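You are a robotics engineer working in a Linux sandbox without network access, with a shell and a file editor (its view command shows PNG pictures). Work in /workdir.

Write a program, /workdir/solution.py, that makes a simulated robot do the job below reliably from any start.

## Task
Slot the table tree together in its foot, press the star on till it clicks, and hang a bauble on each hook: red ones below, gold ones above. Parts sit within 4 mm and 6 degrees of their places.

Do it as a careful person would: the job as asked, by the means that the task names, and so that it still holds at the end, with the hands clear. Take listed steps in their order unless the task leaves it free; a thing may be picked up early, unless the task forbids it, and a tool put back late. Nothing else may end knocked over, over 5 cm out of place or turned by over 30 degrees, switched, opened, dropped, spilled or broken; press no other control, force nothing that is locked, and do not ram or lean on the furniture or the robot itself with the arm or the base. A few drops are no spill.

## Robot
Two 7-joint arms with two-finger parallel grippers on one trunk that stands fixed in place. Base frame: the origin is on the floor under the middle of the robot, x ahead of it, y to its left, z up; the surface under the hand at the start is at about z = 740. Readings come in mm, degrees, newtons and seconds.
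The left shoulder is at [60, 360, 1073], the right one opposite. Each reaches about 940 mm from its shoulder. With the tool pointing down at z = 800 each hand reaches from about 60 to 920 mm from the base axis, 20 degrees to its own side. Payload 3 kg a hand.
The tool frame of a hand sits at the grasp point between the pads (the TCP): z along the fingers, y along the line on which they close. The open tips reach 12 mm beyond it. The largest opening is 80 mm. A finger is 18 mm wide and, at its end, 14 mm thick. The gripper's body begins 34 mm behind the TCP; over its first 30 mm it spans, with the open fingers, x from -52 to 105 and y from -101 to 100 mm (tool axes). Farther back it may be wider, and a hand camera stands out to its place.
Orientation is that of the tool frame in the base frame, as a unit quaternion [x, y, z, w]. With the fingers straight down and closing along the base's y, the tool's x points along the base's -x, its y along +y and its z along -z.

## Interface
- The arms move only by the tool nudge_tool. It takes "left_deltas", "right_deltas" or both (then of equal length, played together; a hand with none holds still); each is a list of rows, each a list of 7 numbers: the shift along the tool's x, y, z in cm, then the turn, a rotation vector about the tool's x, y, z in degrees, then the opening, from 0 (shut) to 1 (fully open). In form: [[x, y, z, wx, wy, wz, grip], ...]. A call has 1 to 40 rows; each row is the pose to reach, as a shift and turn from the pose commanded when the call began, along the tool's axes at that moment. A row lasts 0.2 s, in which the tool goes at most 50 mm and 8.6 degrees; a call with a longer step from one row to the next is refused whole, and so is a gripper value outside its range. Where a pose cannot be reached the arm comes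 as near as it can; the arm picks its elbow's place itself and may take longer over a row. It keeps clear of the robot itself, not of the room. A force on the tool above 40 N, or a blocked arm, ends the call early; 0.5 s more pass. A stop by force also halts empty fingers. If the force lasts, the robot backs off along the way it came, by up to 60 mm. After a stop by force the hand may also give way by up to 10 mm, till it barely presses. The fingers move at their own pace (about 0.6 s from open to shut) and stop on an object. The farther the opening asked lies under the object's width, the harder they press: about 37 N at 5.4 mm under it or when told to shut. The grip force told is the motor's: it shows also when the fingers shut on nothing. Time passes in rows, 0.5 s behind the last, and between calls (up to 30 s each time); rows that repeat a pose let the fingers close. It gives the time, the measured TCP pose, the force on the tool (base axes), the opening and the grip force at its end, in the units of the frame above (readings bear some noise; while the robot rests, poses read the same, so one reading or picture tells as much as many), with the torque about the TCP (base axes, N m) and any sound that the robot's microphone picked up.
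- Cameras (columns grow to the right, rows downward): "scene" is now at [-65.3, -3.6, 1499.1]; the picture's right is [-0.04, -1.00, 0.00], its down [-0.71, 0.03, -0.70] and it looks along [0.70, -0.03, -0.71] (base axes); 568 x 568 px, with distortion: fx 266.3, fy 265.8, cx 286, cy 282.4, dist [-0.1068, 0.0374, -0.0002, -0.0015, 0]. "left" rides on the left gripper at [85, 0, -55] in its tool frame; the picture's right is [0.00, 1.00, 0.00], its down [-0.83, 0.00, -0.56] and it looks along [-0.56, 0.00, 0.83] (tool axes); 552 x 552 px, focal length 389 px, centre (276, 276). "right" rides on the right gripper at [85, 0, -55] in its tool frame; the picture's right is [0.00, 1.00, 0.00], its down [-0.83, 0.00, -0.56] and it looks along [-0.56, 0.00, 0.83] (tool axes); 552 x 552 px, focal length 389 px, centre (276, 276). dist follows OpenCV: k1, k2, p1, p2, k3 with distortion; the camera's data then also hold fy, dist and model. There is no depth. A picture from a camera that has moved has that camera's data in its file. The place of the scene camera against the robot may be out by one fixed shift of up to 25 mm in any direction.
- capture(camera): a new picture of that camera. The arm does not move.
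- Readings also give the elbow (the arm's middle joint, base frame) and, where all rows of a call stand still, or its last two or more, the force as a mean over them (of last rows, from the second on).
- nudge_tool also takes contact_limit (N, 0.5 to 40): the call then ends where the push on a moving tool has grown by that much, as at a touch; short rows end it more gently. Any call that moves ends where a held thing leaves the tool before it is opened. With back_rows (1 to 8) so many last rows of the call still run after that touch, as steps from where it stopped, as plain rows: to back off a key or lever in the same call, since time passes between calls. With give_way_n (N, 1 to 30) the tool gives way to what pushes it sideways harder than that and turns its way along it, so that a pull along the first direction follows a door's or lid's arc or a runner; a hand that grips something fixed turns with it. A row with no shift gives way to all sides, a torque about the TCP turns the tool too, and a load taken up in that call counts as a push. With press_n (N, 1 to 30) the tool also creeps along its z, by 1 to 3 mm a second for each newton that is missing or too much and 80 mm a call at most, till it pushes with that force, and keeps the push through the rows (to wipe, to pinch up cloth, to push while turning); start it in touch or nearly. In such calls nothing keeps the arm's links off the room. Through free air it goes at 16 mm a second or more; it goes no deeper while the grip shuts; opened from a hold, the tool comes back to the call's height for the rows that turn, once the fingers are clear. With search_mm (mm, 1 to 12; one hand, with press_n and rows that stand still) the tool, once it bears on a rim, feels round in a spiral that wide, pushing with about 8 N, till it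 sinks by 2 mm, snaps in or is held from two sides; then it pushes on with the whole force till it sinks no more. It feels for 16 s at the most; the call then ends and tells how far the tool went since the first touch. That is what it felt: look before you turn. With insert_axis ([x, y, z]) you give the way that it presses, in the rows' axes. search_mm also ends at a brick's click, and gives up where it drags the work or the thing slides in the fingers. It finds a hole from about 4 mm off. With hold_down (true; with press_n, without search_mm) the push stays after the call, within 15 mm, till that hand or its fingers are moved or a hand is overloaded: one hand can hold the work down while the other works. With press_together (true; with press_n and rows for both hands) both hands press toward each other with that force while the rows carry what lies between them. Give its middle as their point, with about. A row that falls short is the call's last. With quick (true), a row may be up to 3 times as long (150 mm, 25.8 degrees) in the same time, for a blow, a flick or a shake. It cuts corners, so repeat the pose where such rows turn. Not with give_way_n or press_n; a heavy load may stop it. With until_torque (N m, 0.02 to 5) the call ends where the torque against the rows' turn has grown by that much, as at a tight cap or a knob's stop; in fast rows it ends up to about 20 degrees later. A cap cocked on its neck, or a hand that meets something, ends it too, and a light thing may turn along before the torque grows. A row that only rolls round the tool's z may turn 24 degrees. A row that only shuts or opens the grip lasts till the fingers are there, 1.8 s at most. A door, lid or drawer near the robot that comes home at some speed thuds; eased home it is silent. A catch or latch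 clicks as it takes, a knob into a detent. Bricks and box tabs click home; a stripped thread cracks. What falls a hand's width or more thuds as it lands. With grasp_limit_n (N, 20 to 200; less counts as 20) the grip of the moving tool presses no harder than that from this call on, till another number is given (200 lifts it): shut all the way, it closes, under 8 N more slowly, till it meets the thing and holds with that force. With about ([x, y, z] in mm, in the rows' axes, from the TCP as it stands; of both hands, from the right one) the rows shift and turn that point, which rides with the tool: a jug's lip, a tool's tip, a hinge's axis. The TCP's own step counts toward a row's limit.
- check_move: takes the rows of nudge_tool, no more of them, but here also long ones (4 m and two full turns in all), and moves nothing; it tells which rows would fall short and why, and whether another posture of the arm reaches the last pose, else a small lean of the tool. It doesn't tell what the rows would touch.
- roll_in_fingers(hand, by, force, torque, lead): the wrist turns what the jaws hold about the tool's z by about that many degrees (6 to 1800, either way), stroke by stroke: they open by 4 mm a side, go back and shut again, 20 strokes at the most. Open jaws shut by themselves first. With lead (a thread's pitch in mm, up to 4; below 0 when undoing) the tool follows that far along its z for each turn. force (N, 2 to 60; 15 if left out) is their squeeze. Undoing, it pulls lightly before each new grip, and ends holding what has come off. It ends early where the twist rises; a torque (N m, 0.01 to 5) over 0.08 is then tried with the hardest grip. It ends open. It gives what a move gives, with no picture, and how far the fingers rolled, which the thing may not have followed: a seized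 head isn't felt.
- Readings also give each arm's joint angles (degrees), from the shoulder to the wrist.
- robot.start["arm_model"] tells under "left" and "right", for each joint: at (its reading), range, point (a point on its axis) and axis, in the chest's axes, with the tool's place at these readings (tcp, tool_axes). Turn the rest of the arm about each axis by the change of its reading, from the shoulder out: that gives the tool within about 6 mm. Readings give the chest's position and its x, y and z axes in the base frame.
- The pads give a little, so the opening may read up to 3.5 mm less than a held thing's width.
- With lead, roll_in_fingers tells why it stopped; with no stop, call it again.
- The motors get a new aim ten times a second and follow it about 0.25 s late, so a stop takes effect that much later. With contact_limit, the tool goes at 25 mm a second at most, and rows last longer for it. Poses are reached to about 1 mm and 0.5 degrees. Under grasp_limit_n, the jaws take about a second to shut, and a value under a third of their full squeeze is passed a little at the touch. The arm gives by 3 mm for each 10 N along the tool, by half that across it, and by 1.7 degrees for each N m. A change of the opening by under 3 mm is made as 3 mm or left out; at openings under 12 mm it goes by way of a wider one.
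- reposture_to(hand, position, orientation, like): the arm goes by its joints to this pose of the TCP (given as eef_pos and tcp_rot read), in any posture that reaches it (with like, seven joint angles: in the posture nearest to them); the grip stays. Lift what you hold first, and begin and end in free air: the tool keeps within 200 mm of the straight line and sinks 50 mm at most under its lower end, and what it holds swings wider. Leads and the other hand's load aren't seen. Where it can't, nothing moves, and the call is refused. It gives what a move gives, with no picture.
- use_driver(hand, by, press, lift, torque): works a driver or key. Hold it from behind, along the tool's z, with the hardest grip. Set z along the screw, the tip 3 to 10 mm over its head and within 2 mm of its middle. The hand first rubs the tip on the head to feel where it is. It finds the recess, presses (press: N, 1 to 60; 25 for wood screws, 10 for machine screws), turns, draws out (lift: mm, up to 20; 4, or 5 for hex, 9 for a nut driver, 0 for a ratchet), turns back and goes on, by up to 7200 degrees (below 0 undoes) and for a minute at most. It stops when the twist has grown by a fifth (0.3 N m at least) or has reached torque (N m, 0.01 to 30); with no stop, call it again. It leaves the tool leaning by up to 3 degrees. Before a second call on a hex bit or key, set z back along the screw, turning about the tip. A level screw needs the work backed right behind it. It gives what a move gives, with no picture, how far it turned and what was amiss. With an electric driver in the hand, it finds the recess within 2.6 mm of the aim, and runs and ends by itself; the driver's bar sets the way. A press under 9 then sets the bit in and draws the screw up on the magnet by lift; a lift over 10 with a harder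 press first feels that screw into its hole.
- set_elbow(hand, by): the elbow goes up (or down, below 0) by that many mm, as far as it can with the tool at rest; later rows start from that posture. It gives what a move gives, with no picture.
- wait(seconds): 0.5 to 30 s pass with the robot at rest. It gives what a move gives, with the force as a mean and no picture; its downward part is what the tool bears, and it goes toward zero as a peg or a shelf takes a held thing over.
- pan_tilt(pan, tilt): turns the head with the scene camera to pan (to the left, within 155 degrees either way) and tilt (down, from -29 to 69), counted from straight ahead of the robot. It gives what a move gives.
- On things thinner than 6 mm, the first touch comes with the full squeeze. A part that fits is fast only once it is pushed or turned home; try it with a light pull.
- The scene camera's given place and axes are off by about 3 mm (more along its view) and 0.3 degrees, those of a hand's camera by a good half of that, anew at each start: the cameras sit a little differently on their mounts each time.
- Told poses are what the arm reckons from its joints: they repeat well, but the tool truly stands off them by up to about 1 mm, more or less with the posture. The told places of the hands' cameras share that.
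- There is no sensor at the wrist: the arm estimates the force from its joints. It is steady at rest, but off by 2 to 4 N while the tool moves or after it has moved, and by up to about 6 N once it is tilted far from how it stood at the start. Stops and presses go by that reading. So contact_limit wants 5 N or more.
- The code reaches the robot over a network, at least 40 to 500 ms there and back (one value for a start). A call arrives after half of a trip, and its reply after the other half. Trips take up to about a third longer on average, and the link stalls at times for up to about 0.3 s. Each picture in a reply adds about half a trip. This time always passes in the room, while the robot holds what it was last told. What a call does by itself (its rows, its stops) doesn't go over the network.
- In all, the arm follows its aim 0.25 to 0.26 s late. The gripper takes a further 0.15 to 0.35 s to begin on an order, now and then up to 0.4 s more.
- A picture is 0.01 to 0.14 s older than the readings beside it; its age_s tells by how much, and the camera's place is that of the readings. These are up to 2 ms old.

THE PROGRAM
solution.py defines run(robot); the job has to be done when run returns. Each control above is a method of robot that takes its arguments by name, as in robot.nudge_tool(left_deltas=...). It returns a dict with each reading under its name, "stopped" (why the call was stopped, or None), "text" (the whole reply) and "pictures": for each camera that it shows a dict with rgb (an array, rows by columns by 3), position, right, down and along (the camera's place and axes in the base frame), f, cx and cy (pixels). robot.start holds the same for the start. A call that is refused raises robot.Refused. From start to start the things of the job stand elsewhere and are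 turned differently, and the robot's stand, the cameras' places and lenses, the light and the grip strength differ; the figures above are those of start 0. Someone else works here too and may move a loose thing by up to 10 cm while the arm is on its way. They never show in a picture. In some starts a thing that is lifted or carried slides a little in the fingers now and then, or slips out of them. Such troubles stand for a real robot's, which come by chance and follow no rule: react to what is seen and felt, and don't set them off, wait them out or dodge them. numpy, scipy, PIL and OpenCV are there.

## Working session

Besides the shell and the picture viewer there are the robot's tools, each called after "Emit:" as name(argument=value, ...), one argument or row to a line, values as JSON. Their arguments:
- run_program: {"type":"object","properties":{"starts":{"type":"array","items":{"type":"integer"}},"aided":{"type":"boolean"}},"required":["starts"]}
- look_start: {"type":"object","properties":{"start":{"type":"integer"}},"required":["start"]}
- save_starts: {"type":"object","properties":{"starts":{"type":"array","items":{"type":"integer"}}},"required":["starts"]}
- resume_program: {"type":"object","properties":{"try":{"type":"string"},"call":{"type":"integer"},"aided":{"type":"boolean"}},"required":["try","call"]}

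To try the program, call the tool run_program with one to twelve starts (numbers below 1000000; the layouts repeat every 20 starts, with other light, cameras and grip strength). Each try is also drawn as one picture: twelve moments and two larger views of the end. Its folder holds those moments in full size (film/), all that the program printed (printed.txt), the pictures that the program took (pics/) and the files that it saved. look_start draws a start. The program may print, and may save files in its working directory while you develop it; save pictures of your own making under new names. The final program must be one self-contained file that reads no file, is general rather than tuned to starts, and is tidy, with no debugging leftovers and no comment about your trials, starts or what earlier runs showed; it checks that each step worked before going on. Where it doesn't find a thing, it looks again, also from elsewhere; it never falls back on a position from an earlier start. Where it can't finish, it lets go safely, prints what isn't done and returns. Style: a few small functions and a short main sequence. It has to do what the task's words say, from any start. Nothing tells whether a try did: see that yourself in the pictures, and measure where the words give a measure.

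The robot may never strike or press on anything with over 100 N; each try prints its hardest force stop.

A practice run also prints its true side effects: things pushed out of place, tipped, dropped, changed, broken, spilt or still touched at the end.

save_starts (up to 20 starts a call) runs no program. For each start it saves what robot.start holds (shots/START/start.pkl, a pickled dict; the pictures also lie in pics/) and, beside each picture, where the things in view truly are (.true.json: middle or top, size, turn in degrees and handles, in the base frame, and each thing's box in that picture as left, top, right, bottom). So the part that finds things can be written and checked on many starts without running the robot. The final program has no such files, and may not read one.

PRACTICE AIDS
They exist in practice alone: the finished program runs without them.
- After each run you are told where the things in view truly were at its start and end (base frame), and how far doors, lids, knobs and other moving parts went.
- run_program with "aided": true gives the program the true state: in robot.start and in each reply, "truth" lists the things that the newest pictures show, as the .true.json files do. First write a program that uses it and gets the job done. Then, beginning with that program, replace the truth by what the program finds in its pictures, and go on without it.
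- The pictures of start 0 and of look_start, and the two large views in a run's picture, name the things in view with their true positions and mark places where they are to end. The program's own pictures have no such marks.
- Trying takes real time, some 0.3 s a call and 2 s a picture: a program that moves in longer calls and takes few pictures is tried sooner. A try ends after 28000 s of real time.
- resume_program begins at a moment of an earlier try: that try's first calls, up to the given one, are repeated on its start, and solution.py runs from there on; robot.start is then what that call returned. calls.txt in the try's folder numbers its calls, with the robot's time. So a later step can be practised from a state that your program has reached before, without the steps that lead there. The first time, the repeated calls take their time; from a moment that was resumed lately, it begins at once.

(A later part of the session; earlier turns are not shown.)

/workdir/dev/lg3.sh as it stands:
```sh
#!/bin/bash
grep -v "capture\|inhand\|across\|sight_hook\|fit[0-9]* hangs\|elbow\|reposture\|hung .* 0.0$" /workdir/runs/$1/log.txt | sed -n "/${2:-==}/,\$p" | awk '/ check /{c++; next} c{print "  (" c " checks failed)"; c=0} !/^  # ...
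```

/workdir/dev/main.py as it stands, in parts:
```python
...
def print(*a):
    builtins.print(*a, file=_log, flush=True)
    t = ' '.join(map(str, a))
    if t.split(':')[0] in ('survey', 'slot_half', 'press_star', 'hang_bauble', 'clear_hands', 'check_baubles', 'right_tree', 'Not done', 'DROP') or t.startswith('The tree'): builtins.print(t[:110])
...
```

Emit:
run_program(
  starts=[217,503,512,515,519,504],
  aided=true,
)

```text
start 217: the program ran to its end; ended at 2186 s after 1650 calls; force stops 0; side effects: tree bauble1 on the floor; picture: runs/105_start217/film.png
truly, at the start (base frame, mm): tree foot middle [719.0, -28.0, 750.0], turned -116.0 degrees; four-hook tree half middle [836.0, 115.0, 844.0], turned -135.0 degrees; two-hook tree half middle [794.0, 187.0, 850.0], turned -135.0 degrees; hanging bauble middle [564.0, -138.0, 776.0], turned -149.0 degrees; hanging bauble middle [544.0, -221.0, 776.0], turned -149.0 degrees; hanging bauble middle [513.0, -169.0, 776.0], turned -149.0 degrees; hanging bauble middle [595.0, -190.0, 776.0], turned -149.0 degrees; hanging bauble middle [461.0, -200.0, 776.0], turned -149.0 degrees; hanging bauble middle [492.0, -252.0, 776.0], turned -149.0 degrees; tree star middle [575.0, -272.0, 785.0], turned 121.0 degrees; bauble board middle [544.0, -221.0, 751.0], turned -149.0 degrees
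truly, at the end (base frame, mm): tree foot middle [720.0, -30.0, 750.0], turned -118.0 degrees; four-hook tree half middle [720.0, -31.0, 846.0], turned -118.0 degrees; two-hook tree half middle [711.0, -26.0, 852.0], turned 153.0 degrees; hanging bauble middle [653.0, 2.0, 795.0], turned 153.0 degrees; hanging bauble middle [749.0, 24.0, 855.0], turned 62.0 degrees; hanging bauble middle [692.0, -84.0, 855.0], turned -118.0 degrees; hanging bauble middle [757.0, 39.0, 795.0], turned 62.0 degrees; hanging bauble middle [666.0, -3.0, 855.0], turned -26.0 degrees; tree star middle [720.0, -31.0, 975.0], turned 76.0 degrees; bauble board middle [546.0, -220.0, 751.0], turned -148.0 degrees
DROP: press_star call 153 from [ 574.5 -271.7  818.1]
press_star: the held thing left the tool
DROP: hang_bauble call 296 from [ 492.7 -250.4  813.7]
hang_bauble: the held thing left the tool
DROP: hang_bauble call 581 from [ 564.5 -137.3 1002.4]
hang_bauble: the held thing left the tool
hang_bauble: the red bauble is nowhere to be seen
hang_bauble: the red bauble is nowhere to be seen
hang_bauble: the red bauble is nowhere to be seen
hang_bauble: the red bauble is nowhere to be seen
hang_bauble: the red bauble is nowhere to be seen
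hang_bauble: the red bauble is nowhere to be seen
hang_bauble: the red bauble is nowhere to be seen
hang_bauble: the red bauble is nowhere to be seen
hang_bauble: the red bauble is nowhere to be seen
hang_bauble: the red bauble is nowhere to be seen
hang_bauble: the red bauble is nowhere to be seen
hang_bauble: the red bauble is nowhere to be seen
hang_bauble: the red bauble is nowhere to be seen
hang_bauble: the red bauble is nowhere to be seen
hang_bauble: the red bauble is nowhere to be seen
hang_bauble: the red bauble is nowhere to be seen
hang_bauble: the red bauble is nowhere to be seen
hang_bauble: the red bauble is nowhere to be seen
hang_bauble: the red bauble is nowhere to be seen
hang_bauble: the red bauble is nowhere to be seen
hang_bauble: the red bauble is nowhere to be seen
hang_bauble: the red bauble is nowhere to be seen
hang_bauble: the red bauble is nowhere to be seen
Not done: hang a red bauble on the near side.

start 503: the program ran to its end; ended at 1440 s after 757 calls; force stops 0; side effects: none; picture: runs/105_start503/film.png
truly, at the start (base frame, mm): tree foot middle [754.0, 6.0, 750.0], turned -130.0 degrees; four-hook tree half middle [846.0, 214.0, 844.0], turned -116.0 degrees; two-hook tree half middle [784.0, 268.0, 850.0], turned -116.0 degrees; hanging bauble middle [422.0, -43.0, 776.0], turned -119.0 degrees; hanging bauble middle [445.0, -125.0, 776.0], turned -119.0 degrees; hanging bauble middle [393.0, -95.0, 776.0], turned -119.0 degrees; hanging bauble middle [474.0, -73.0, 776.0], turned -119.0 degrees; hanging bauble middle [363.0, -148.0, 776.0], turned -119.0 degrees; hanging bauble middle [415.0, -177.0, 776.0], turned -119.0 degrees; tree star middle [497.0, -155.0, 785.0], turned 151.0 degrees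; bauble board middle [445.0, -125.0, 751.0], turned -119.0 degrees; tree board middle [818.0, 246.0, 748.0], turned -116.0 degrees
truly, at the end (base frame, mm): tree foot middle [751.0, 7.0, 750.0], turned -132.0 degrees; four-hook tree half middle [752.0, 7.0, 846.0], turned -132.0 degrees; two-hook tree half middle [744.0, 14.0, 852.0], turned 137.0 degrees; hanging bauble middle [702.0, -49.0, 795.0], turned -132.0 degrees; hanging bauble middle [696.0, 56.0, 796.0], turned 135.0 degrees; hanging bauble middle [710.0, -39.0, 855.0], turned 48.0 degrees; hanging bauble middle [707.0, 48.0, 855.0], turned 137.0 degrees; hanging bauble middle [803.0, 64.0, 795.0], turned 48.0 degrees; hanging bauble middle [793.0, 53.0, 855.0], turned 48.0 degrees; tree star middle [752.0, 7.0, 975.0], turned 75.0 degrees; bauble board middle [446.0, -125.0, 751.0], turned -119.0 degrees
DROP: press_star call 153 from [ 498.  -154.9  815.2]
press_star: the held thing left the tool
DROP: hang_bauble call 294 from [ 416.2 -177.7  812.7]
hang_bauble: the held thing left the tool
DROP: hang_bauble call 339 from [647.9 -45.4 860.5]
hang_bauble: the held thing left the tool
hang_bauble: it is no longer where it was seen
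The tree is done.

start 512: the program ran to its end; ended at 1381 s after 714 calls; force stops 0; side effects: none; picture: runs/105_start512/film.png
truly, at the start (base frame, mm): tree foot middle [701.0, -38.0, 750.0], turned -162.0 degrees; four-hook tree half middle [861.0, 140.0, 844.0], turned -111.0 degrees; two-hook tree half middle [794.0, 189.0, 850.0], turned -111.0 degrees; hanging bauble middle [474.0, 2.0, 776.0], turned -134.0 degrees; hanging bauble middle [475.0, -83.0, 776.0], turned -134.0 degrees; hanging bauble middle [432.0, -41.0, 776.0], turned -134.0 degrees; hanging bauble middle [517.0, -40.0, 776.0], turned -134.0 degrees; hanging bauble middle [390.0, -84.0, 776.0], turned -134.0 degrees; hanging bauble middle [433.0, -126.0, 776.0], turned -134.0 degrees; tree star middle [518.0, -125.0, 785.0], turned 136.0 degrees; bauble board middle [475.0, -83.0, 751.0], turned -134.0 degrees; tree board middle [829.0, 169.0, 748.0], turned -111.0 degrees
truly, at the end (base frame, mm): tree foot middle [703.0, -36.0, 750.0], turned -164.0 degrees; four-hook tree half middle [702.0, -36.0, 846.0], turned -164.0 degrees; two-hook tree half middle [700.0, -26.0, 852.0], turned 106.0 degrees; hanging bauble middle [473.0, 2.0, 776.0], turned -134.0 degrees; hanging bauble middle [474.0, -82.0, 776.0], turned -134.0 degrees; hanging bauble middle [431.0, -41.0, 776.0], turned -134.0 degrees; hanging bauble middle [516.0, -39.0, 776.0], turned -134.0 degrees; hanging bauble middle [390.0, -84.0, 776.0], turned -134.0 degrees; hanging bauble middle [433.0, -125.0, 776.0], turned -134.0 degrees; tree star middle [793.0, 19.0, 746.0], turned 164.0 degrees; bauble board middle [474.0, -82.0, 751.0], turned -134.0 degrees
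DROP: press_star call 175 from [701.  -37.  992.5]
press_star: the held thing left the tool
press_star: the star is nowhere to be seen
press_star: the hands have no room to pick it up
press_star: the hands have no room to pick it up
press_star: the hands have no room to pick it up
press_star: the hands have no room to pick it up
press_star: the hands have no room to pick it up
press_star: the hands have no room to pick it up
Not done: press the star on, hang a red bauble on the far side, hang a gold bauble on the far side, hang a red

start 515: the program ran to its end; ended at 942 s after 508 calls; force stops 0; side effects: none; picture: runs/105_start515/film.png
truly, at the start (base frame, mm): tree foot middle [741.0, 5.0, 750.0], turned -133.0 degrees; four-hook tree half middle [865.0, 197.0, 844.0], turned -105.0 degrees; two-hook tree half middle [793.0, 238.0, 850.0], turned -105.0 degrees; hanging bauble middle [565.0, -89.0, 776.0], turned -172.0 degrees; hanging bauble middle [514.0, -157.0, 776.0], turned -172.0 degrees; hanging bauble middle [506.0, -98.0, 776.0], turned -172.0 degrees; hanging bauble middle [574.0, -148.0, 776.0], turned -172.0 degrees; hanging bauble middle [446.0, -107.0, 776.0], turned -172.0 degrees; hanging bauble middle [455.0, -166.0, 776.0], turned -172.0 degrees; tree star middle [523.0, -217.0, 785.0], turned 98.0 degrees; bauble board middle [514.0, -157.0, 751.0], turned -172.0 degrees
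truly, at the end (base frame, mm): tree foot middle [741.0, 5.0, 750.0], turned -133.0 degrees; four-hook tree half middle [741.0, 6.0, 846.0], turned -133.0 degrees; two-hook tree half middle [733.0, 13.0, 852.0], turned 137.0 degrees; hanging bauble middle [565.0, -91.0, 776.0], turned -172.0 degrees; hanging bauble middle [515.0, -159.0, 776.0], turned -172.0 degrees; hanging bauble middle [506.0, -100.0, 776.0], turned -172.0 degrees; hanging bauble middle [546.0, -168.0, 767.0], turned 96.0 degrees; hanging bauble middle [447.0, -109.0, 776.0], turned -172.0 degrees; hanging bauble middle [456.0, -168.0, 776.0], turned -171.0 degrees; tree star middle [733.0, -51.0, 766.0], turned 47.0 degrees; bauble board middle [515.0, -159.0, 751.0], turned -172.0 degrees
slot_half: the half jams
DROP: press_star call 209 from [ 593.6 -141.9  993.2]
press_star: the held thing left the tool
press_star: the hands have no room to pick it up
press_star: the hands have no room to pick it up
press_star: the hands have no room to pick it up
press_star: the hands have no room to pick it up
press_star: the hands have no room to pick it up
press_star: the hands have no room to pick it up
press_star: the hands have no room to pick it up
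Not done: press the star on, hang a red bauble on the far side, hang a gold bauble on the far side, hang a red

start 519: the program ran to its end; ended at 2364 s after 1795 calls; force stops 0; side effects: tree bauble3 on the floor; picture: runs/105_start519/film.png
truly, at the start (base frame, mm): tree foot middle [731.0, 2.0, 750.0], turned -169.0 degrees; four-hook tree half middle [848.0, 162.0, 844.0], turned -125.0 degrees; two-hook tree half middle [794.0, 225.0, 850.0], turned -125.0 degrees; hanging bauble middle [545.0, -33.0, 776.0], turned -133.0 degrees; hanging bauble middle [548.0, -118.0, 776.0], turned -133.0 degrees; hanging bauble middle [504.0, -77.0, 776.0], turned -133.0 degrees; hanging bauble middle [589.0, -74.0, 776.0], turned -133.0 degrees; hanging bauble middle [463.0, -120.0, 776.0], turned -133.0 degrees; hanging bauble middle [507.0, -161.0, 776.0], turned -133.0 degrees; tree star middle [592.0, -159.0, 785.0], turned 137.0 degrees; tree board middle [824.0, 198.0, 748.0], turned -125.0 degrees; bauble board middle [548.0, -118.0, 751.0], turned -133.0 degrees
truly, at the end (base frame, mm): tree foot middle [728.0, 0.0, 750.0], turned -168.0 degrees; four-hook tree half middle [728.0, 0.0, 846.0], turned -168.0 degrees; two-hook tree half middle [726.0, 11.0, 852.0], turned 103.0 degrees; hanging bauble middle [652.0, -14.0, 795.0], turned 12.0 degrees; hanging bauble middle [711.0, 76.0, 795.0], turned 104.0 degrees; hanging bauble middle [714.0, 63.0, 855.0], turned 103.0 degrees; hanging bauble middle [805.0, 16.0, 795.0], turned 12.0 degrees; hanging bauble middle [792.0, 13.0, 855.0], turned 12.0 degrees; tree star middle [728.0, 1.0, 975.0], turned 80.0 degrees; bauble board middle [546.0, -116.0, 751.0], turned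 -133.0 degrees
DROP: press_star call 156 from [ 589.8 -158.8  816.1]
press_star: the held thing left the tool
DROP: hang_bauble call 396 from [502.4 -75.1 825.1]
hang_bauble: the held thing left the tool
DROP: hang_bauble call 500 from [543.9 -31.6 825.6]
hang_bauble: the held thing left the tool
hang_bauble: the gold bauble is nowhere to be seen
hang_bauble: the gold bauble is nowhere to be seen
hang_bauble: the gold bauble is nowhere to be seen
hang_bauble: the gold bauble is nowhere to be seen
hang_bauble: the gold bauble is nowhere to be seen
hang_bauble: the gold bauble is nowhere to be seen
hang_bauble: the gold bauble is nowhere to be seen
hang_bauble: the gold bauble is nowhere to be seen
hang_bauble: the gold bauble is nowhere to be seen
hang_bauble: the gold bauble is nowhere to be seen
hang_bauble: the gold bauble is nowhere to be seen
hang_bauble: the gold bauble is nowhere to be seen
hang_bauble: the gold bauble is nowhere to be seen
hang_bauble: the gold bauble is nowhere to be seen
hang_bauble: the gold bauble is nowhere to be seen
hang_bauble: the gold bauble is nowhere to be seen
hang_bauble: the gold bauble is nowhere to be seen
hang_bauble: the gold bauble is nowhere to be seen
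hang_bauble: the gold bauble is nowhere to be seen
hang_bauble: the gold bauble is nowhere to be seen
hang_bauble: the gold bauble is nowhere to be seen
hang_bauble: the gold bauble is nowhere to be seen
hang_bauble: the gold bauble is nowhere to be seen
hang_bauble: the gold bauble is nowhere to be seen
Not done: hang a gold bauble on the near side.

start 504: the program ran to its end; ended at 1216 s after 817 calls; force stops 0; side effects: none; picture: runs/105_start504/film.png
truly, at the start (base frame, mm): tree foot middle [722.0, 8.0, 750.0], turned -146.0 degrees; four-hook tree half middle [858.0, 118.0, 844.0], turned -167.0 degrees; two-hook tree half middle [861.0, 201.0, 850.0], turned -167.0 degrees; hanging bauble middle [605.0, -95.0, 776.0], turned -154.0 degrees; hanging bauble middle [577.0, -175.0, 776.0], turned -154.0 degrees; hanging bauble middle [551.0, -121.0, 776.0], turned -154.0 degrees; hanging bauble middle [631.0, -149.0, 776.0], turned -154.0 degrees; hanging bauble middle [497.0, -147.0, 776.0], turned -154.0 degrees; hanging bauble middle [523.0, -201.0, 776.0], turned -154.0 degrees; tree star middle [604.0, -229.0, 785.0], turned 116.0 degrees; bauble board middle [577.0, -175.0, 751.0], turned -154.0 degrees; tree board middle [865.0, 161.0, 748.0], turned -167.0 degrees
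truly, at the end (base frame, mm): tree foot middle [725.0, 5.0, 750.0], turned -146.0 degrees; four-hook tree half middle [724.0, 5.0, 846.0], turned -145.0 degrees; two-hook tree half middle [718.0, 14.0, 852.0], turned 124.0 degrees; hanging bauble middle [681.0, 69.0, 795.0], turned 124.0 degrees; hanging bauble middle [661.0, -37.0, 795.0], turned 35.0 degrees; hanging bauble middle [673.0, -29.0, 856.0], turned 35.0 degrees; hanging bauble middle [689.0, 57.0, 855.0], turned 124.0 degrees; hanging bauble middle [787.0, 48.0, 795.0], turned 35.0 degrees; hanging bauble middle [775.0, 40.0, 855.0], turned 35.0 degrees; tree star middle [724.0, 5.0, 975.0], turned 80.0 degrees; bauble board middle [578.0, -176.0, 751.0], turned -154.0 degrees
DROP: press_star call 154 from [ 602.6 -228.9  803.9]
press_star: the held thing left the tool
DROP: hang_bauble call 372 from [ 577.2 -175.1  826.7]
hang_bauble: the held thing left the tool
DROP: hang_bauble call 457 from [614.8 -41.3 860.3]
hang_bauble: the held thing left the tool
The tree is done.
```

```bash
cd /workdir && dev/lg3.sh 105_start519 "DROP: hang_bauble call 396" 170 | grep -v "interlock\|off_notch\|note_ring\|seat_bauble\|bring_to\| tree \|TRUE" | head -24; grep -B3 -A3 "DROP: hang_bauble call 396" runs/105_start519/log.txt | cut -c1-150; cat > dev/high.py <<'EOF'
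import sys,glob,re
for pat in sys.argv[1:]:
  for f in sorted(glob.glob(f'/workdir/runs/{pat}*/log.txt')):
    out=[];cur=None
    for l in open(f):
        m=re.search(r'#(\d+) GRIP right w=(1[789]\.\d)',l)
        if m: cur=[m[1],0,0]; out.append(cur); continue
        if cur and ' check ' in l: cur[2]+=1
        m=re.search(r' r \d+ .*p=\[[^,]*,[^,]*, ([\d.]+)\].* w=([\d.]+)',l)
        if m and cur:
            if float(m[2])>21 or float(m[2])<10: cur=None
            else: cur[1]=max(cur[1],float(m[1]))
    print(f.split('/')[-2],len(out),[(c[0],c[2]) for c in out if c[1]>930])
EOF
python dev/high.py 102 104 105 | paste - -
```

```text
DROP: hang_bauble call 396 from [502 -75 825]
 #398 GRIP right w=0 t=593 p=[500, -78, 882]
 #398 t=593 r 4 p=[500, -78, 882] w=0 heard: thud
hang_bauble: the held thing left the tool
 OFF left gold 2 None
 r[543. -32. 765.]y-133t2 g[587. -73. 766.]y48t2
 r[543. -31. 764.]y48t1 g[587. -73. 765.]y46t1
 fit63 take gold n=1 share=0.76 [588 -73 766] yaw 46 tilt [1 0]
 #435 GRIP right w=18 t=646 p=[585, -75, 792]
 OFF left gold 2 [-1 0 0]
== hang_bauble ['near', 'red'] call 457 t 674.1
 OFF near red 2 None
 r[543. -32. 765.]y48t2
 fit72 take gold n=1 share=0.48 [728 1. 946] yaw 112 tilt [0 0]
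 #476 GRIP right w=8 t=697 p=[727, -0, 985]
 r[544. -32. 766.]y-133t1
 fit74 take red n=1 share=0.80 [544 -32 766] yaw 47 tilt [ 1 -0]
 #499 GRIP right w=18 t=736 p=[541, -35, 792]
DROP: hang_bauble call 500 from [543 -31 825]
 #502 GRIP right w=0 t=741 p=[541, -34, 883]
hang_bauble: the held thing left the tool
 OFF near red 2 None
 r[663. 108. 766.]y-36t50
 r[678. 130. 752.]y-99t100
  #395 GRIP right w=18.5 t=588.4 p=[500.1, -78.1, 792.6]
  #395 t=588.4 r 4  p=[500.1, -78.1, 792.6] F=[-1.4, 2.8, -0.6] w=18.5 q=[-43, 60, 59, 131, -143, 22, 81] 
  #396 t=590.5 r 8  p=[500.3, -78.0, 852.4] F=[-1.0, 1.8, -0.8] w=27.5 q=[-46, 50, 64, 134, -134, 17, 79] 
DROP: hang_bauble call 396 from [502.4 -75.1 825.1]
  #397 t=591.7 r 3  p=[500.4, -78.1, 882.7] F=[-0.6, 2.3, -1.3] w=27.5 q=[-47, 44, 66, 136, -128, 14, 78] 
  #398 GRIP right w=0.0 t=593.5 p=[500.5, -78.1, 882.7]
  #398 t=593.5 r 4  p=[500.5, -78.1, 882.7] F=[-0.6, 2.4, -1.2] w=0.0 q=[-47, 44, 66, 136, -128, 14, 78] heard: thud
102_start1000 6 [('353', 0), ('405', 0)]	102_start1001 6 []
102_start1002 6 []	102_start1003 8 [('417', 70), ('1381', 0)]
102_start1004 9 []	102_start1005 6 []
102_start1006 6 [('253', 0), ('302', 0)]	102_start1007 6 [('440', 0), ('489', 0)]
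102_start1008 6 [('795', 0), ('844', 0)]	102_start1009 6 []
104_start1010 7 [('464', 0), ('510', 0)]	104_start1011 6 []
104_start1012 6 []	104_start1013 6 [('425', 0), ('475', 0)]
104_start1014 6 [('463', 0), ('510', 0)]	104_start1015 6 [('503', 0), ('550', 0)]
104_start1016 6 []	104_start1017 6 [('431', 0), ('479', 0)]
104_start1018 8 []	104_start1019 6 []
105_start217 9 [('905', 0)]	105_start503 9 [('563', 0), ('699', 0)]
105_start504 12 []	105_start512 0 []
105_start515 0 []	105_start519 7 [('348', 0), ('435', 0)]
```

```bash
cd /workdir && ls && wc -l src/*.py && cat build.py
```

```text
build.py
dev
final_candidate1.py
final_candidate2.py
log.txt
pics
runs
shots
solution.py
src
src_bak1
src_bak10
src_bak11
src_bak2
src_bak3
src_bak4
src_bak5
src_bak6
src_bak7
src_bak8
src_bak9
start0
tab.py
  258 src/a_geometry.py
  263 src/b_vision.py
  319 src/c_arm.py
  195 src/d_find.py
   69 src/d_g_stand.py
  282 src/e_tree.py
  110 src/f_star.py
  258 src/g_baubles.py
  142 src/h_main.py
 1896 total
import sys,glob
src='\n\n\n'.join(open(f).read().strip('\n') for f in sorted(glob.glob('/workdir/src/*.py')))+'\n'
for f in sys.argv[1:]: src+='\n'+open(f).read()
open('/workdir/solution.py','w').write(src.rstrip()+'\n')
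```

```bash
cd /workdir && cat src/a*.py src/b*.py
```

```text
"""Slots the table tree together, presses its star on and hangs its six baubles.

Lengths are in mm and angles in degrees. A pose is a 4 x 4 matrix in the base frame.
"""
import copy
import itertools

import cv2
import numpy as np
from scipy.spatial import KDTree
from scipy.spatial.transform import Rotation

# ---------------------------------------------------------------- geometry

X, Y, Z = np.eye(3)
CORNERS = np.array(list(itertools.product((-1, 1), repeat=3)))
RANDOM = np.random.default_rng(0)


def unit(v):
    return v / np.linalg.norm(v, axis=-1, keepdims=True)


def heading(angle):
    return np.array([np.cos(np.radians(angle)), np.sin(np.radians(angle)), 0.0])


def bearing(v):
    return np.degrees(np.arctan2(v[1], v[0]))


def wrap(angle, period=360):
    return (angle + period / 2) % period - period / 2


def pose(place=(0, 0, 0), turn=(0, 0, 0)):
    """The pose with this place and this rotation vector."""
    T = np.eye(4)
    T[:3, :3] = Rotation.from_rotvec(np.radians(turn)).as_matrix()
    T[:3, 3] = place
    return T


def random_poses(n, place, spread):
    """Poses that are turned anyhow and scattered about this place."""
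    poses = np.tile(np.eye(4), (n, 1, 1))
    poses[:, :3, :3] = Rotation.from_quat(RANDOM.normal(size=(n, 4))).as_matrix()
    poses[:, :3, 3] = RANDOM.normal(place, spread, (n, 3))
    return poses


def upright(place, yaw):
    return pose(place, yaw * Z)


def place_of(T):
    return T[:3, 3]


def yaw_of(T):
    return bearing(T[:3, 0])


def turn_of(T):
    return np.degrees(Rotation.from_matrix(T[:3, :3]).as_rotvec())


def tilt_of(T):
    return np.degrees(np.arccos(np.clip(T[2, 2], -1, 1)))


def inverse(T):
    return np.linalg.inv(T)


def carry(T, points):
    return points @ T[:3, :3].T + T[:3, 3]


def shifted(T, by):
    return pose(by) @ T


def turned(T, angle, pivot):
    """This pose, turned about the upright through the pivot."""
    return upright(pivot, angle) @ shifted(T, -pivot)


def apart(A, B):
    """Distance and angle between two poses."""
    D = inverse(A) @ B
    return np.linalg.norm(place_of(D)), np.linalg.norm(turn_of(D))


def gap(a, b):
    """The least distance between two sets of points."""
    return KDTree(a).query(b)[0].min()


def between(start, ways, step, turn):
    """Poses from start through ways, at most step mm and turn degrees apart."""
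    out = []
    for goal in ways:
        far, angle = apart(start, goal)
        D = inverse(start) @ goal
        n = int(max(1, np.ceil(far / step), np.ceil(angle / turn)))
        out += [start @ pose(place_of(D) * k / n, turn_of(D) * k / n) for k in range(1, n + 1)]
        start = goal
    return out


def tool(place, yaw, lean):
    """Tool pose that faces yaw with the camera behind, the fingers swung forward from straight down by lean."""
    return upright(place, yaw) @ pose(turn=(180 - lean) * Y)


# ---------------------------------------------------------------- the parts

class Sheet:
    """An outline in the x-z plane with a thickness along y, told from its surroundings by a colour."""

    def __init__(self, loops, thickness, colour, spacing, face_only=False):
        self.loops = [np.insert(np.array(loop, float), 1, 0, axis=1) for loop in loops]
        self.half, self.colour, self.face_only = thickness / 2, colour, face_only
        points, along = [], []
        for loop in self.loops:
            for a, b in zip(loop, np.roll(loop, -1, axis=0)):
                n = max(1, int(np.linalg.norm(b - a) / spacing))
                points += [a + (b - a) * (k + 0.5) / n for k in range(n)]
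                along += [unit(b - a)] * n
        self.points, self.along = np.array(points), np.array(along)
        self.outward = np.cross(Y, self.along)
        self.bulk = np.vstack([self.loops[0] + side * self.half * Y for side in (1, -1)])

    def covers(self, T):
        """Whether this pose lies well inside the outline."""
        return cv2.pointPolygonTest(np.float32(self.loops[0][:, ::2]), (T[0, 3], T[2, 3]), True) > 1.5

    def edges(self, eye):
        """Points of the outline as seen from eye, with its direction and the way out of the colour."""
        side = np.full(len(self.points), np.sign(eye[1]))
        if not self.face_only:
            side[np.sum((eye - self.points) * self.outward, axis=1) > 0] *= -1
        points = self.points + np.outer(side * self.half, Y)
        facing = np.abs(unit(eye - points)[:, 1]) > (0.12 if self.face_only else 0)
        return points[facing], self.along[facing], self.outward[facing]


class Ball:
    def __init__(self, radius, colour):
        self.radius, self.colour = radius, colour
        self.bulk = radius * unit(np.array([way for way in itertools.product((-1, 0, 1), repeat=3) if any(way)]))

    def edges(self, eye):
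        sight, sine = unit(eye), self.radius / np.linalg.norm(eye)
        a = unit(np.cross(sight, [0.31, 0.17, 0.93]))
        b = np.cross(sight, a)
        angles = np.linspace(0, 2 * np.pi, 48, endpoint=False)[:, None]
        outward = a * np.cos(angles) + b * np.sin(angles)
        return self.radius * (sine * sight + np.sqrt(1 - sine ** 2) * outward), np.cross(sight, outward), outward


class Tube:
    """The lower end of an upright tube, seen from above or from the side."""

    def __init__(self, radius, height, colour):
        self.radius, self.height, self.colour = radius, height, colour
        self.bulk = CORNERS * (radius, radius, height) + height * Z

    def edges(self, eye):
        wide = np.degrees(np.arccos(self.radius / max(np.linalg.norm(eye[:2]), self.radius)))
        sides = [(heading(bearing(eye) + a), z) for a in (wide, -wide) for z in np.arange(1.5, self.height, 0.7)]
        rim = [heading(bearing(eye) + a) for a in range(-50, 51, 10)]
        edges = [(self.radius * out + z * Z, Z, out) for out, z in sides]
        edges += [(self.radius * out, np.cross(Z, out), -Z) for out in rim]
        return map(np.array, zip(*edges))


def mirrored(right, left):
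    return right + [(-x, z) for x, z in reversed(left)]


def circle(radius, n):
    return [tuple(radius * heading(360 * k / n)[:2]) for k in range(n)]


def hook(tip, z):
    return [(tip, z), (tip, z + 7), (tip - 3, z + 7), (tip - 3, z + 4), (tip - 11, z + 4), (tip - 11, z + 7)]


# A half's frame lies under the middle of its trunk, with x toward its hooks.
TRUNK, CROWN = [(20.5, 0), (22, 2), (22, 66)], [(18, 166), (34, 166), (7, 200)]
HOOKED = TRUNK + hook(83.5, 66) + [(57.8, 73), (26, 126)] + hook(69.5, 126) + [(42.75, 133)] + CROWN
PLAIN = TRUNK + [(62, 66), (26, 126), (48, 126)] + CROWN
TOP_SLOT, LOW_SLOT = [(4.8, 200), (2.8, 196), (2.8, 100)], [(2.8, 100), (2.8, 4), (4.8, 0)]
PEG = [(2.5, 200), (2.5, 211), (1.5, 212)]
FOUR = Sheet([mirrored(HOOKED + TOP_SLOT, HOOKED + TOP_SLOT)], 5, 'green', 3, True)
TWO = Sheet([mirrored(LOW_SLOT + HOOKED + PEG, LOW_SLOT + PLAIN + PEG)], 5, 'green', 3, True)
NOTCH = {'red': np.array([76.5, 0, 70]), 'gold': np.array([62.5, 0, 130])}
HOOK_TIP = Sheet([[(2.5, 0), (2.5, 7), (-2.5, 7), (-2.5, 0)]], 0, 'light', 0.5)
TREE_TOP, PEG_TOP = 200, 212

# The rack's frame lies under its middle, level with the floor of its slots.
RACK_BLOCK = CORNERS * (105, 85, 12)
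IN_RACK = {FOUR: pose((16, 40, 0)), TWO: pose((-16, -40, 0))}
IN_FOOT = {FOUR: pose(), TWO: pose(turn=-90 * Z)}

# The foot's frame lies in the middle of its cross, level with the floor of its slots.
FOOT_HALF, FOOT_DEPTH = 50, 15
FOOT_BLOCK = CORNERS * (FOOT_HALF, FOOT_HALF, FOOT_DEPTH)
CROSS = [(2.75, -22.5), (2.75, -2.75), (22.5, -2.75), (22.5, 2.75), (2.75, 2.75), (2.75, 22.5)]
FOOT_TOP = Sheet([mirrored([(50, -50), (50, 50)], [(50, -50), (50, 50)]), mirrored(CROSS, CROSS)[::-1]],
                 0, 'white', 2.5, True)

# The star's frame lies under its socket; a bauble's lies in its ball, with x along its ring's axis.
STAR_POINTS = [tuple((10.8 if k % 2 == 0 else 24) * heading(36 * k - 90)[:2] + (0, 34)) for k in range(10)]
STAR, SOCKET = Sheet([STAR_POINTS], 8, 'gold', 2), Tube(7, 11, 'gold')
STAR_SHADOW = Sheet([[(7, 0), (7, 18.9), *STAR_POINTS[1:], (-7, 18.9), (-7, 0)]], 8, 'gold', 3)
RING = Sheet([circle(10, 32), circle(7.5, 24)[::-1]], 3, 'gold', 3)
LIGHT_RING = Sheet([circle(10, 48), circle(7.5, 48)[::-1]], 3, 'light', 3)
RING_HOLE, BALL_DROP, BALL_RADIUS = 7.5, 23.3, 12.8
RING_PLACE = pose(BALL_DROP * Z, 90 * Z)
BALLS = {colour: Ball(BALL_RADIUS, colour) for colour in NOTCH}

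# The board's frame lies in the middle of its top.
BOARD_BLOCK, SEAT_HEIGHT, STAR_SEAT = CORNERS * (95, 95, 8) - 8 * Z, 10, (0, 60, 0)
BOARD_PEG = CORNERS * (3, 3, 12) + STAR_SEAT
SEATS = {'red': np.array([(0, 0, 0), (60, -60, 0), (-60, -60, 0)]),
         'gold': np.array([(60, 0, 0), (-60, 0, 0), (0, -60, 0)])}

# A model is a list of shapes, each with its pose in the thing's frame.
FOOT_MODEL = [(FOOT_TOP, pose((0, 0, FOOT_DEPTH), 90 * X))]
STAR_MODEL = [(STAR, pose()), (SOCKET, pose())]
RING_ON_GREEN = [(LIGHT_RING, pose(turn=90 * Z)), (Ball(BALL_RADIUS, 'light'), pose(-BALL_DROP * Z))]
NOTCH_MODEL = [(HOOK_TIP, pose((7, 0, -4), 90 * Z))]
TABLE_Z = 740
RACK_Z, FOOT_Z, BOARD_Z = TABLE_Z + 4, TABLE_Z + 6, TABLE_Z + 16
BALL_Z = BOARD_Z + SEAT_HEIGHT


def model(*shapes):
    return [(shape, pose()) for shape in shapes]


def bulk_of(shapes, T):
    """Points round each shape of a thing at this pose."""
    return [carry(T @ local, shape.bulk) for shape, local in shapes]


def rim_of(half, T):
    """Points round each bit of the outline of a half at this pose."""
    return list(carry(T, half.points[:, None] + CORNERS * (1, 4, 0)))


def bauble_model(colour):
    return [(BALLS[colour], pose()), (RING, RING_PLACE)]


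# ---------------------------------------------------------------- vision

CONTRAST = {'green': 0.10, 'light': 0.10, 'white': 0.10, 'gold': 0.08, 'red': 0.15}
WARM_WHITE = np.array([1.02, 1, 0.95])


class View:
    """A picture, its camera and a map for each colour of the parts. The gains take out its colour cast."""

    def __init__(self, picture, mount=None, gains=1):
        axes = Rotation.from_matrix(np.transpose([picture[k] for k in ('right', 'down', 'along')]))
        self.told = pose(picture['position'], np.degrees(axes.as_rotvec()))
        self.pose = self.told if mount is None else self.told @ mount
        self.focal = np.array([picture['f'], picture.get('fy', picture['f'])])
        self.centre = np.array([picture['cx'], picture['cy']]) - 0.5
        self.dist = np.array(picture.get('dist', np.zeros(5)), float)
        self.raw = cv2.GaussianBlur(np.asarray(picture['rgb'], np.float32), (0, 0), 0.6)
        rgb = self.raw * np.float32(gains)
        r, g, b = cv2.split(np.log(rgb + 8))
        self.maps = {'green': -rgb[..., 0] / 128, 'light': rgb[..., 0] / 128, 'white': rgb[..., 2] / 128,
                     'red': r - g, 'gold': g - b - 0.6 * (r - g)}
        self.masks = {'green': (r - g < -0.13) & (g - b > 0.13),
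                      'white': (r - b < np.percentile(r - b, 35) + 0.15) & (rgb[..., 2] > 60),
                      'red': r - g > 0.62, 'gold': (self.maps['gold'] > 0.39) & (r - g > -0.05)}
        self.tinged = dict(self.masks, green=(r - g < 0.1) & (g - b > 0.1 + np.minimum(r - g, 0)), light=r - g > -0.05)
        self.blind = np.zeros(rgb.shape[:2], np.uint8)

    def project(self, points, camera=None):
        camera = self.pose if camera is None else camera
        p = (points - place_of(camera)) @ camera[:3, :3]
        x, y = np.moveaxis(p[..., :2] / np.maximum(p[..., 2:], 5), -1, 0)
        if self.dist.any():
            k1, k2, p1, p2, k3 = self.dist
            s = np.minimum(x * x + y * y, 3)
            g = 1 + s * (k1 + s * (k2 + s * k3))
            x, y = x * g + 2 * p1 * x * y + p2 * (s + 2 * x * x), y * g + p1 * (s + 2 * y * y) + 2 * p2 * x * y
        return np.stack([x, y], axis=-1) * self.focal + self.centre

    def at_height(self, pixel, z):
        """The point at height z that shows at this pixel."""
        xy = (np.array(pixel, float) - self.centre) / self.focal
        xy = cv2.undistortPoints(xy.reshape(1, 1, 2), np.eye(3), self.dist).ravel()
        ray = self.pose[:3, :3] @ np.append(xy, 1)
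        return place_of(self.pose) + ray * (z - self.pose[2, 3]) / min(ray[2], -1e-3)

    def scale(self, point):
        """Pixels per mm at this point."""
        return self.focal[0] / max((point - place_of(self.pose)) @ self.pose[:3, 2], 20)

    def silhouette(self, sheet, T):
        mask = np.zeros_like(self.blind)
        front, back = (self.project(carry(T, sheet.loops[0] + side * sheet.half * Y)) for side in (1, -1))
        for polygon in (front, back, (front + back) / 2):
            cv2.fillPoly(mask, [np.int32(polygon.round())], 1)
        return mask

    def hide(self, points):
        """Marks the convex hull of these points as covered."""
        cv2.fillPoly(self.blind, [cv2.convexHull(np.int32(self.project(points)))], 1)

    def hide_thing(self, shapes, T):
        for points in bulk_of(shapes, T):
            self.hide((points[:, None] + 2 * CORNERS).reshape(-1, 3))


def sample(image, pixels, border=0.0):
    pixels = np.float32(pixels)
    grid = pixels.reshape(len(pixels), -1, 2)
    values = cv2.remap(np.float32(image), grid[..., 0], grid[..., 1], cv2.INTER_LINEAR, borderValue=border)
    return values.reshape(pixels.shape[:-1])


def white_balance(views, foot):
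    """The gains under which the foot's top shows as a warm white, from where it is least overexposed."""
    top = carry(foot, np.array([36 * heading(angle) + FOOT_DEPTH * Z for angle in range(0, 360, 10)]))
    seen = 1 + np.hstack([[sample(layer, view.project(top)) for layer in cv2.split(view.raw)] for view in views]).T
    seen = seen[seen.max(axis=1) <= max(248, np.percentile(seen.max(axis=1), 25))]
    return WARM_WHITE / np.median(seen / seen[:, 1:2], axis=0)


def in_sight(view, points, covers):
    """Which points lie in the picture, free of the fingers, of the table and of the covering sheets."""
    pixels = view.project(points)
    free = sample(view.blind, pixels, 1.0) == 0
    free &= np.all((pixels > 3) & (pixels < np.array(view.blind.shape[::-1]) - 4), axis=1)
    for sheet, T in covers:
        eye, y = carry(inverse(T), place_of(view.pose))[1], carry(inverse(T), points)[:, 1]
        behind = (y * eye < 0) | (np.abs(y) < 8) | (abs(eye) < 8)
        free &= ~(behind & (sample(cv2.dilate(view.silhouette(sheet, T), np.ones((7, 7))), pixels) > 0))
    return free


def trace(view, shapes, T, reach, covers, floor, swell=0):
    """Looks for the model's edges within reach (mm) of where pose T puts them, swollen by so many pixels.

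    Gives the model's points, the edge normals in the picture, and how far along these the edge lies (or NaN).
    """
    found = [(np.zeros((0, 3)), np.zeros((0, 2)), np.zeros(0))]
    for shape, local in shapes:
        S = T @ local
        points, along, outward = shape.edges(carry(inverse(S), place_of(view.pose)))
        if not len(points):
            continue
        keep = in_sight(view, carry(S, points), covers) & (carry(S, points)[:, 2] > floor)
        if not keep.any():
            continue
        points, along, outward = points[keep], along[keep], outward[keep]
        pixels = view.project(carry(S, points))
        tangent = unit(view.project(carry(S, points + 0.1 * along)) - pixels + 1e-9)
        normal = tangent[:, ::-1] * (1, -1)
        normal *= np.sign(np.sum((view.project(carry(S, points + 0.1 * outward)) - pixels) * normal, 1))[:, None]
        pixels, span = pixels + swell * normal, np.ceil(max(reach * view.scale(place_of(S)), 2))
        steps = np.arange(-span - 2.5, span + 3, 0.5)
        line = pixels[:, None] + steps[:, None] * normal[:, None]
        values = sum(sample(view.maps[shape.colour], line + k * tangent[:, None], np.nan) for k in (-1, 0, 1)) / 3
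        drop = np.nan_to_num(values[:, :-4] - values[:, 4:])
        inside = sum(sample(view.tinged[shape.colour], line[:, 3:-3] - k * normal[:, None]) for k in (1, 2, 3)) > 0.4
        steps, peak = steps[3:-3], drop[:, 1:-1]
        good = (peak >= drop[:, :-2]) & (peak > drop[:, 2:]) & (peak > CONTRAST[shape.colour]) & inside
        rows, best = np.arange(len(peak)), np.argmax(good * peak / (1 + (steps / span) ** 2), axis=1)
        a, b, c = (drop[rows, best + k] for k in range(3))
        offset = steps[best] + 0.25 * (a - c) / np.minimum(a - 2 * b + c, -1e-9)
        found.append((carry(local, points), normal,
                      np.where(good[rows, best], np.sum(pixels * normal, axis=1) + offset, np.nan)))
    return [np.concatenate(column) for column in zip(*found)]


def fit(views, shapes, guess, spread, reach, covers=(), floor=TABLE_Z, mount_spread=(0,) * 6):
    """Refines a pose on the edges in the views. Spreads tell how far each of its six parts may be off.

    Gives the pose, the share of the edges in sight that agree with it, and the mount of the views' camera.
    Blur moves all edges in or out alike, which the last of the unknowns takes up.
    """
    spread, x = np.array([*spread, *mount_spread, 1], float), np.zeros(13)
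    free = np.flatnonzero(spread)
    cameras = [view.pose for view in views]

    def poses(x):
        v = x * spread
        return guess @ pose(v[:3], v[3:6]), pose(v[6:9], v[9:12])

    def misses(x):
        T, mount = poses(x)
        each = [np.sum(view.project(carry(T, points), camera @ mount) * normal, axis=1) - edge
                for view, camera, (points, normal, edge) in zip(views, cameras, traces)]
        return np.concatenate(each) + x[12] * spread[12]

    for share in (1, 0.7, 0.4, 0.2, 0.1):
        traces = [trace(view, shapes, poses(x)[0], reach * share, covers, floor, x[12] * spread[12]) for view in views]
        softness = max(0.5, 0.3 * reach * share * views[0].scale(place_of(guess)))
        for _ in range(4):
            miss = misses(x)
            seen = np.isfinite(miss)
            slope = np.array([(misses(x + 1e-3 * np.eye(13)[k]) - miss)[seen] * 1e3 for k in free])
            weighted = slope / (1 + (miss[seen] / softness) ** 2) ** 2
            x[free] -= np.linalg.solve(weighted @ slope.T + np.eye(len(free)), weighted @ miss[seen] + x[free])
        for view, camera in zip(views, cameras):
            view.pose = camera @ poses(x)[1]
    agree = np.abs(misses(x)) < max(1.2, 0.7 * views[-1].scale(place_of(guess)))
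    return poses(x)[0], agree.sum() / max(len(agree), 25), inverse(views[0].told) @ views[0].pose


def blobs(view, colour, z):
    """Patches of a colour near the robot: their place if they lie at height z, and their area in square mm."""
    _, _, stats, centres = cv2.connectedComponentsWithStats(np.uint8(view.masks[colour]) & (1 - view.blind))
    found = [(view.at_height(centre, z), area) for centre, area in zip(centres[1:], stats[1:, 4]) if area >= 5]
    return [(p, area / view.scale(p) ** 2) for p, area in found if 200 < p[0] and np.hypot(*p[:2]) < 1150]


def level_grid(z, cell):
    return np.stack(np.meshgrid(np.arange(250, 1100, cell), np.arange(-550, 550, cell), z), axis=-1)[:, :, 0]


def spot_balls(view, colour):
    """Rough centres of the balls of this colour that lie about on the table."""
    grid = level_grid(BALL_Z, 2)
    disc = cv2.getStructuringElement(cv2.MORPH_ELLIPSE, (15, 15))
    filled = cv2.filter2D(sample(view.masks[colour] > view.blind, view.project(grid)), -1, disc / disc.sum())
    filled = cv2.GaussianBlur(filled, (0, 0), 1.5)
    return list(grid[(filled > 0.44) & (filled == cv2.dilate(filled, disc))])


def spot_foot(view):
    """Rough pose of the foot, a white square with a dark cross, and how well it matches."""
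    cell = 2.5
    grid = level_grid(FOOT_Z + FOOT_DEPTH, cell)
    pixels = view.project(grid)
    seen = sample(1 - view.blind, pixels) > 0.99
    light = sample(view.maps['white'], pixels) * seen
    white = sample(view.masks['white'], pixels) * seen
    plan = np.stack(np.meshgrid(*[np.arange(-32, 33) * cell] * 2, 0), axis=-1)[:, :, 0]
    best = (0, None)
    for yaw in range(0, 90, 5):
        far, near = (f(np.abs(carry(upright((0, 0, 0), -yaw), plan)[..., :2]), axis=-1) for f in (np.max, np.min))
        square = cv2.GaussianBlur(np.float32(far < FOOT_HALF), (0, 0), 1)
        cross = cv2.GaussianBlur(np.float32((far < 22.5) & (near < 2.75)), (0, 0), 1)[20:-20, 20:-20]
        score = cv2.matchTemplate(light, -cross, cv2.TM_CCOEFF_NORMED)[20:-20, 20:-20].clip(0)
        score *= cv2.matchTemplate(light + 0.5 * white, square, cv2.TM_CCOEFF_NORMED).clip(0)
        row, column = np.unravel_index(np.argmax(score), score.shape)
        if score[row, column] > best[0]:
            best = (score[row, column], upright(grid[row + 32, column + 32] - FOOT_DEPTH * Z, yaw))
    return best[1], best[0]


def spot_sheets(view, seats, z, middle):
    """Rough poses of upright sheets that stand in these seats at height z, from their colour: the likeliest first."""
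    colour = next(iter(seats)).colour
    mask = np.uint8(view.masks[colour]) & (1 - view.blind)

    def overlap(x, y, yaw):
        drawn = sum(view.silhouette(sheet, upright((x, y, z), yaw) @ seat) for sheet, seat in seats.items()) > 0
        left, top, width, height = cv2.boundingRect(np.uint8(drawn))
        rim = max(width, height) // 8
        box = np.s_[max(top - rim, 0):top + height + rim, max(left - rim, 0):left + width + rim]
        both, either = drawn[box] & mask[box], (drawn[box] | mask[box]) > view.blind[box]
        return np.count_nonzero(both) / (np.count_nonzero(either) + 50)

    def climb(at):
        score, at = overlap(*at), np.array(at)
        for step in (1, 0.5, 0.25, 0.1):
            moves = step * np.vstack([np.eye(3), -np.eye(3)]) * (middle / 6, middle / 6, 16)
            while (best := max((overlap(*(at + move)), tuple(at + move)) for move in moves))[0] > score:
                score, at = best[0], np.array(best[1])
        return score, tuple(at)

    patches = sorted(blobs(view, colour, z + middle), key=lambda blob: -blob[1])[:4]
    seeds = [(*(p + middle / 3 * move)[:2], yaw) for p, _ in patches for yaw in range(0, 360, 20)
             for move in (0 * X, X, -X, Y, -Y)]
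    found = sorted(map(climb, sorted(seeds, key=lambda seed: -overlap(*seed))[:8]), reverse=True)
    return [upright((x, y, z), yaw) for score, (x, y, yaw) in found if score > 0.45]


def guess_poses(views, sheet, local, places, wander):
    """Poses of a thing that lies anyhow at one of these places, from the colour of its sheet: the likeliest first.

    The sheet has the pose local in the thing's frame. Random poses climb to where its outline parts the colours best.
    """
    random, every = np.random.default_rng(0), len(sheet.points) // 60 + 1
    size = np.linalg.norm(carry(local, sheet.points), axis=-1).max()

    def contrast(turns, places, share):
        blur, depth = share * size / 12, max(1, share * np.ptp(sheet.points[:, 2]) / 30)
        probes = [carry(local, (sheet.points + out * depth * sheet.outward)[::every]) for out in (-1.2, 2)]
        points = np.einsum('nij,kpj->nkpi', turns.as_matrix(), probes) + places[:, None, None]
        total = 0.1 * np.minimum(points[:, 0, :, 2].min(axis=1) - TABLE_Z + 2, 0) / blur
        for view in views:
            pixels = view.project(points)
            soft = sample(cv2.GaussianBlur(np.float32(view.masks[sheet.colour]), (0, 0),
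                                           blur * view.scale(places[0])), pixels)
            total += np.mean((soft[:, 0] - soft[:, 1]) * (sample(view.blind, pixels[:, 0], 1.0) == 0), axis=1)
        return total

    turns = Rotation.from_quat(random.normal(size=(3000, 4)))
    places = random.choice(places, 3000) + wander * random.normal(size=(3000, 3))
    for share, kept in zip(np.geomspace(1, 0.15, 12), np.geomspace(120, 8, 12).astype(int)):
        parents = np.argsort(-contrast(turns, places, share))[:kept].repeat(16)
        stir = share * random.normal(size=(2, len(parents), 3)) * (np.arange(len(parents)) % 16 > 0)[:, None]
        turns, places = Rotation.from_rotvec(0.15 * stir[0]) * turns[parents], places[parents] + wander * stir[1]
        best = contrast(turns, places, share).reshape(kept, 16).argmax(axis=1) + 16 * np.arange(kept)
        turns, places = turns[best], places[best]
    return [pose(place, np.degrees(turn)) for place, turn in zip(places, turns.as_rotvec())]
```

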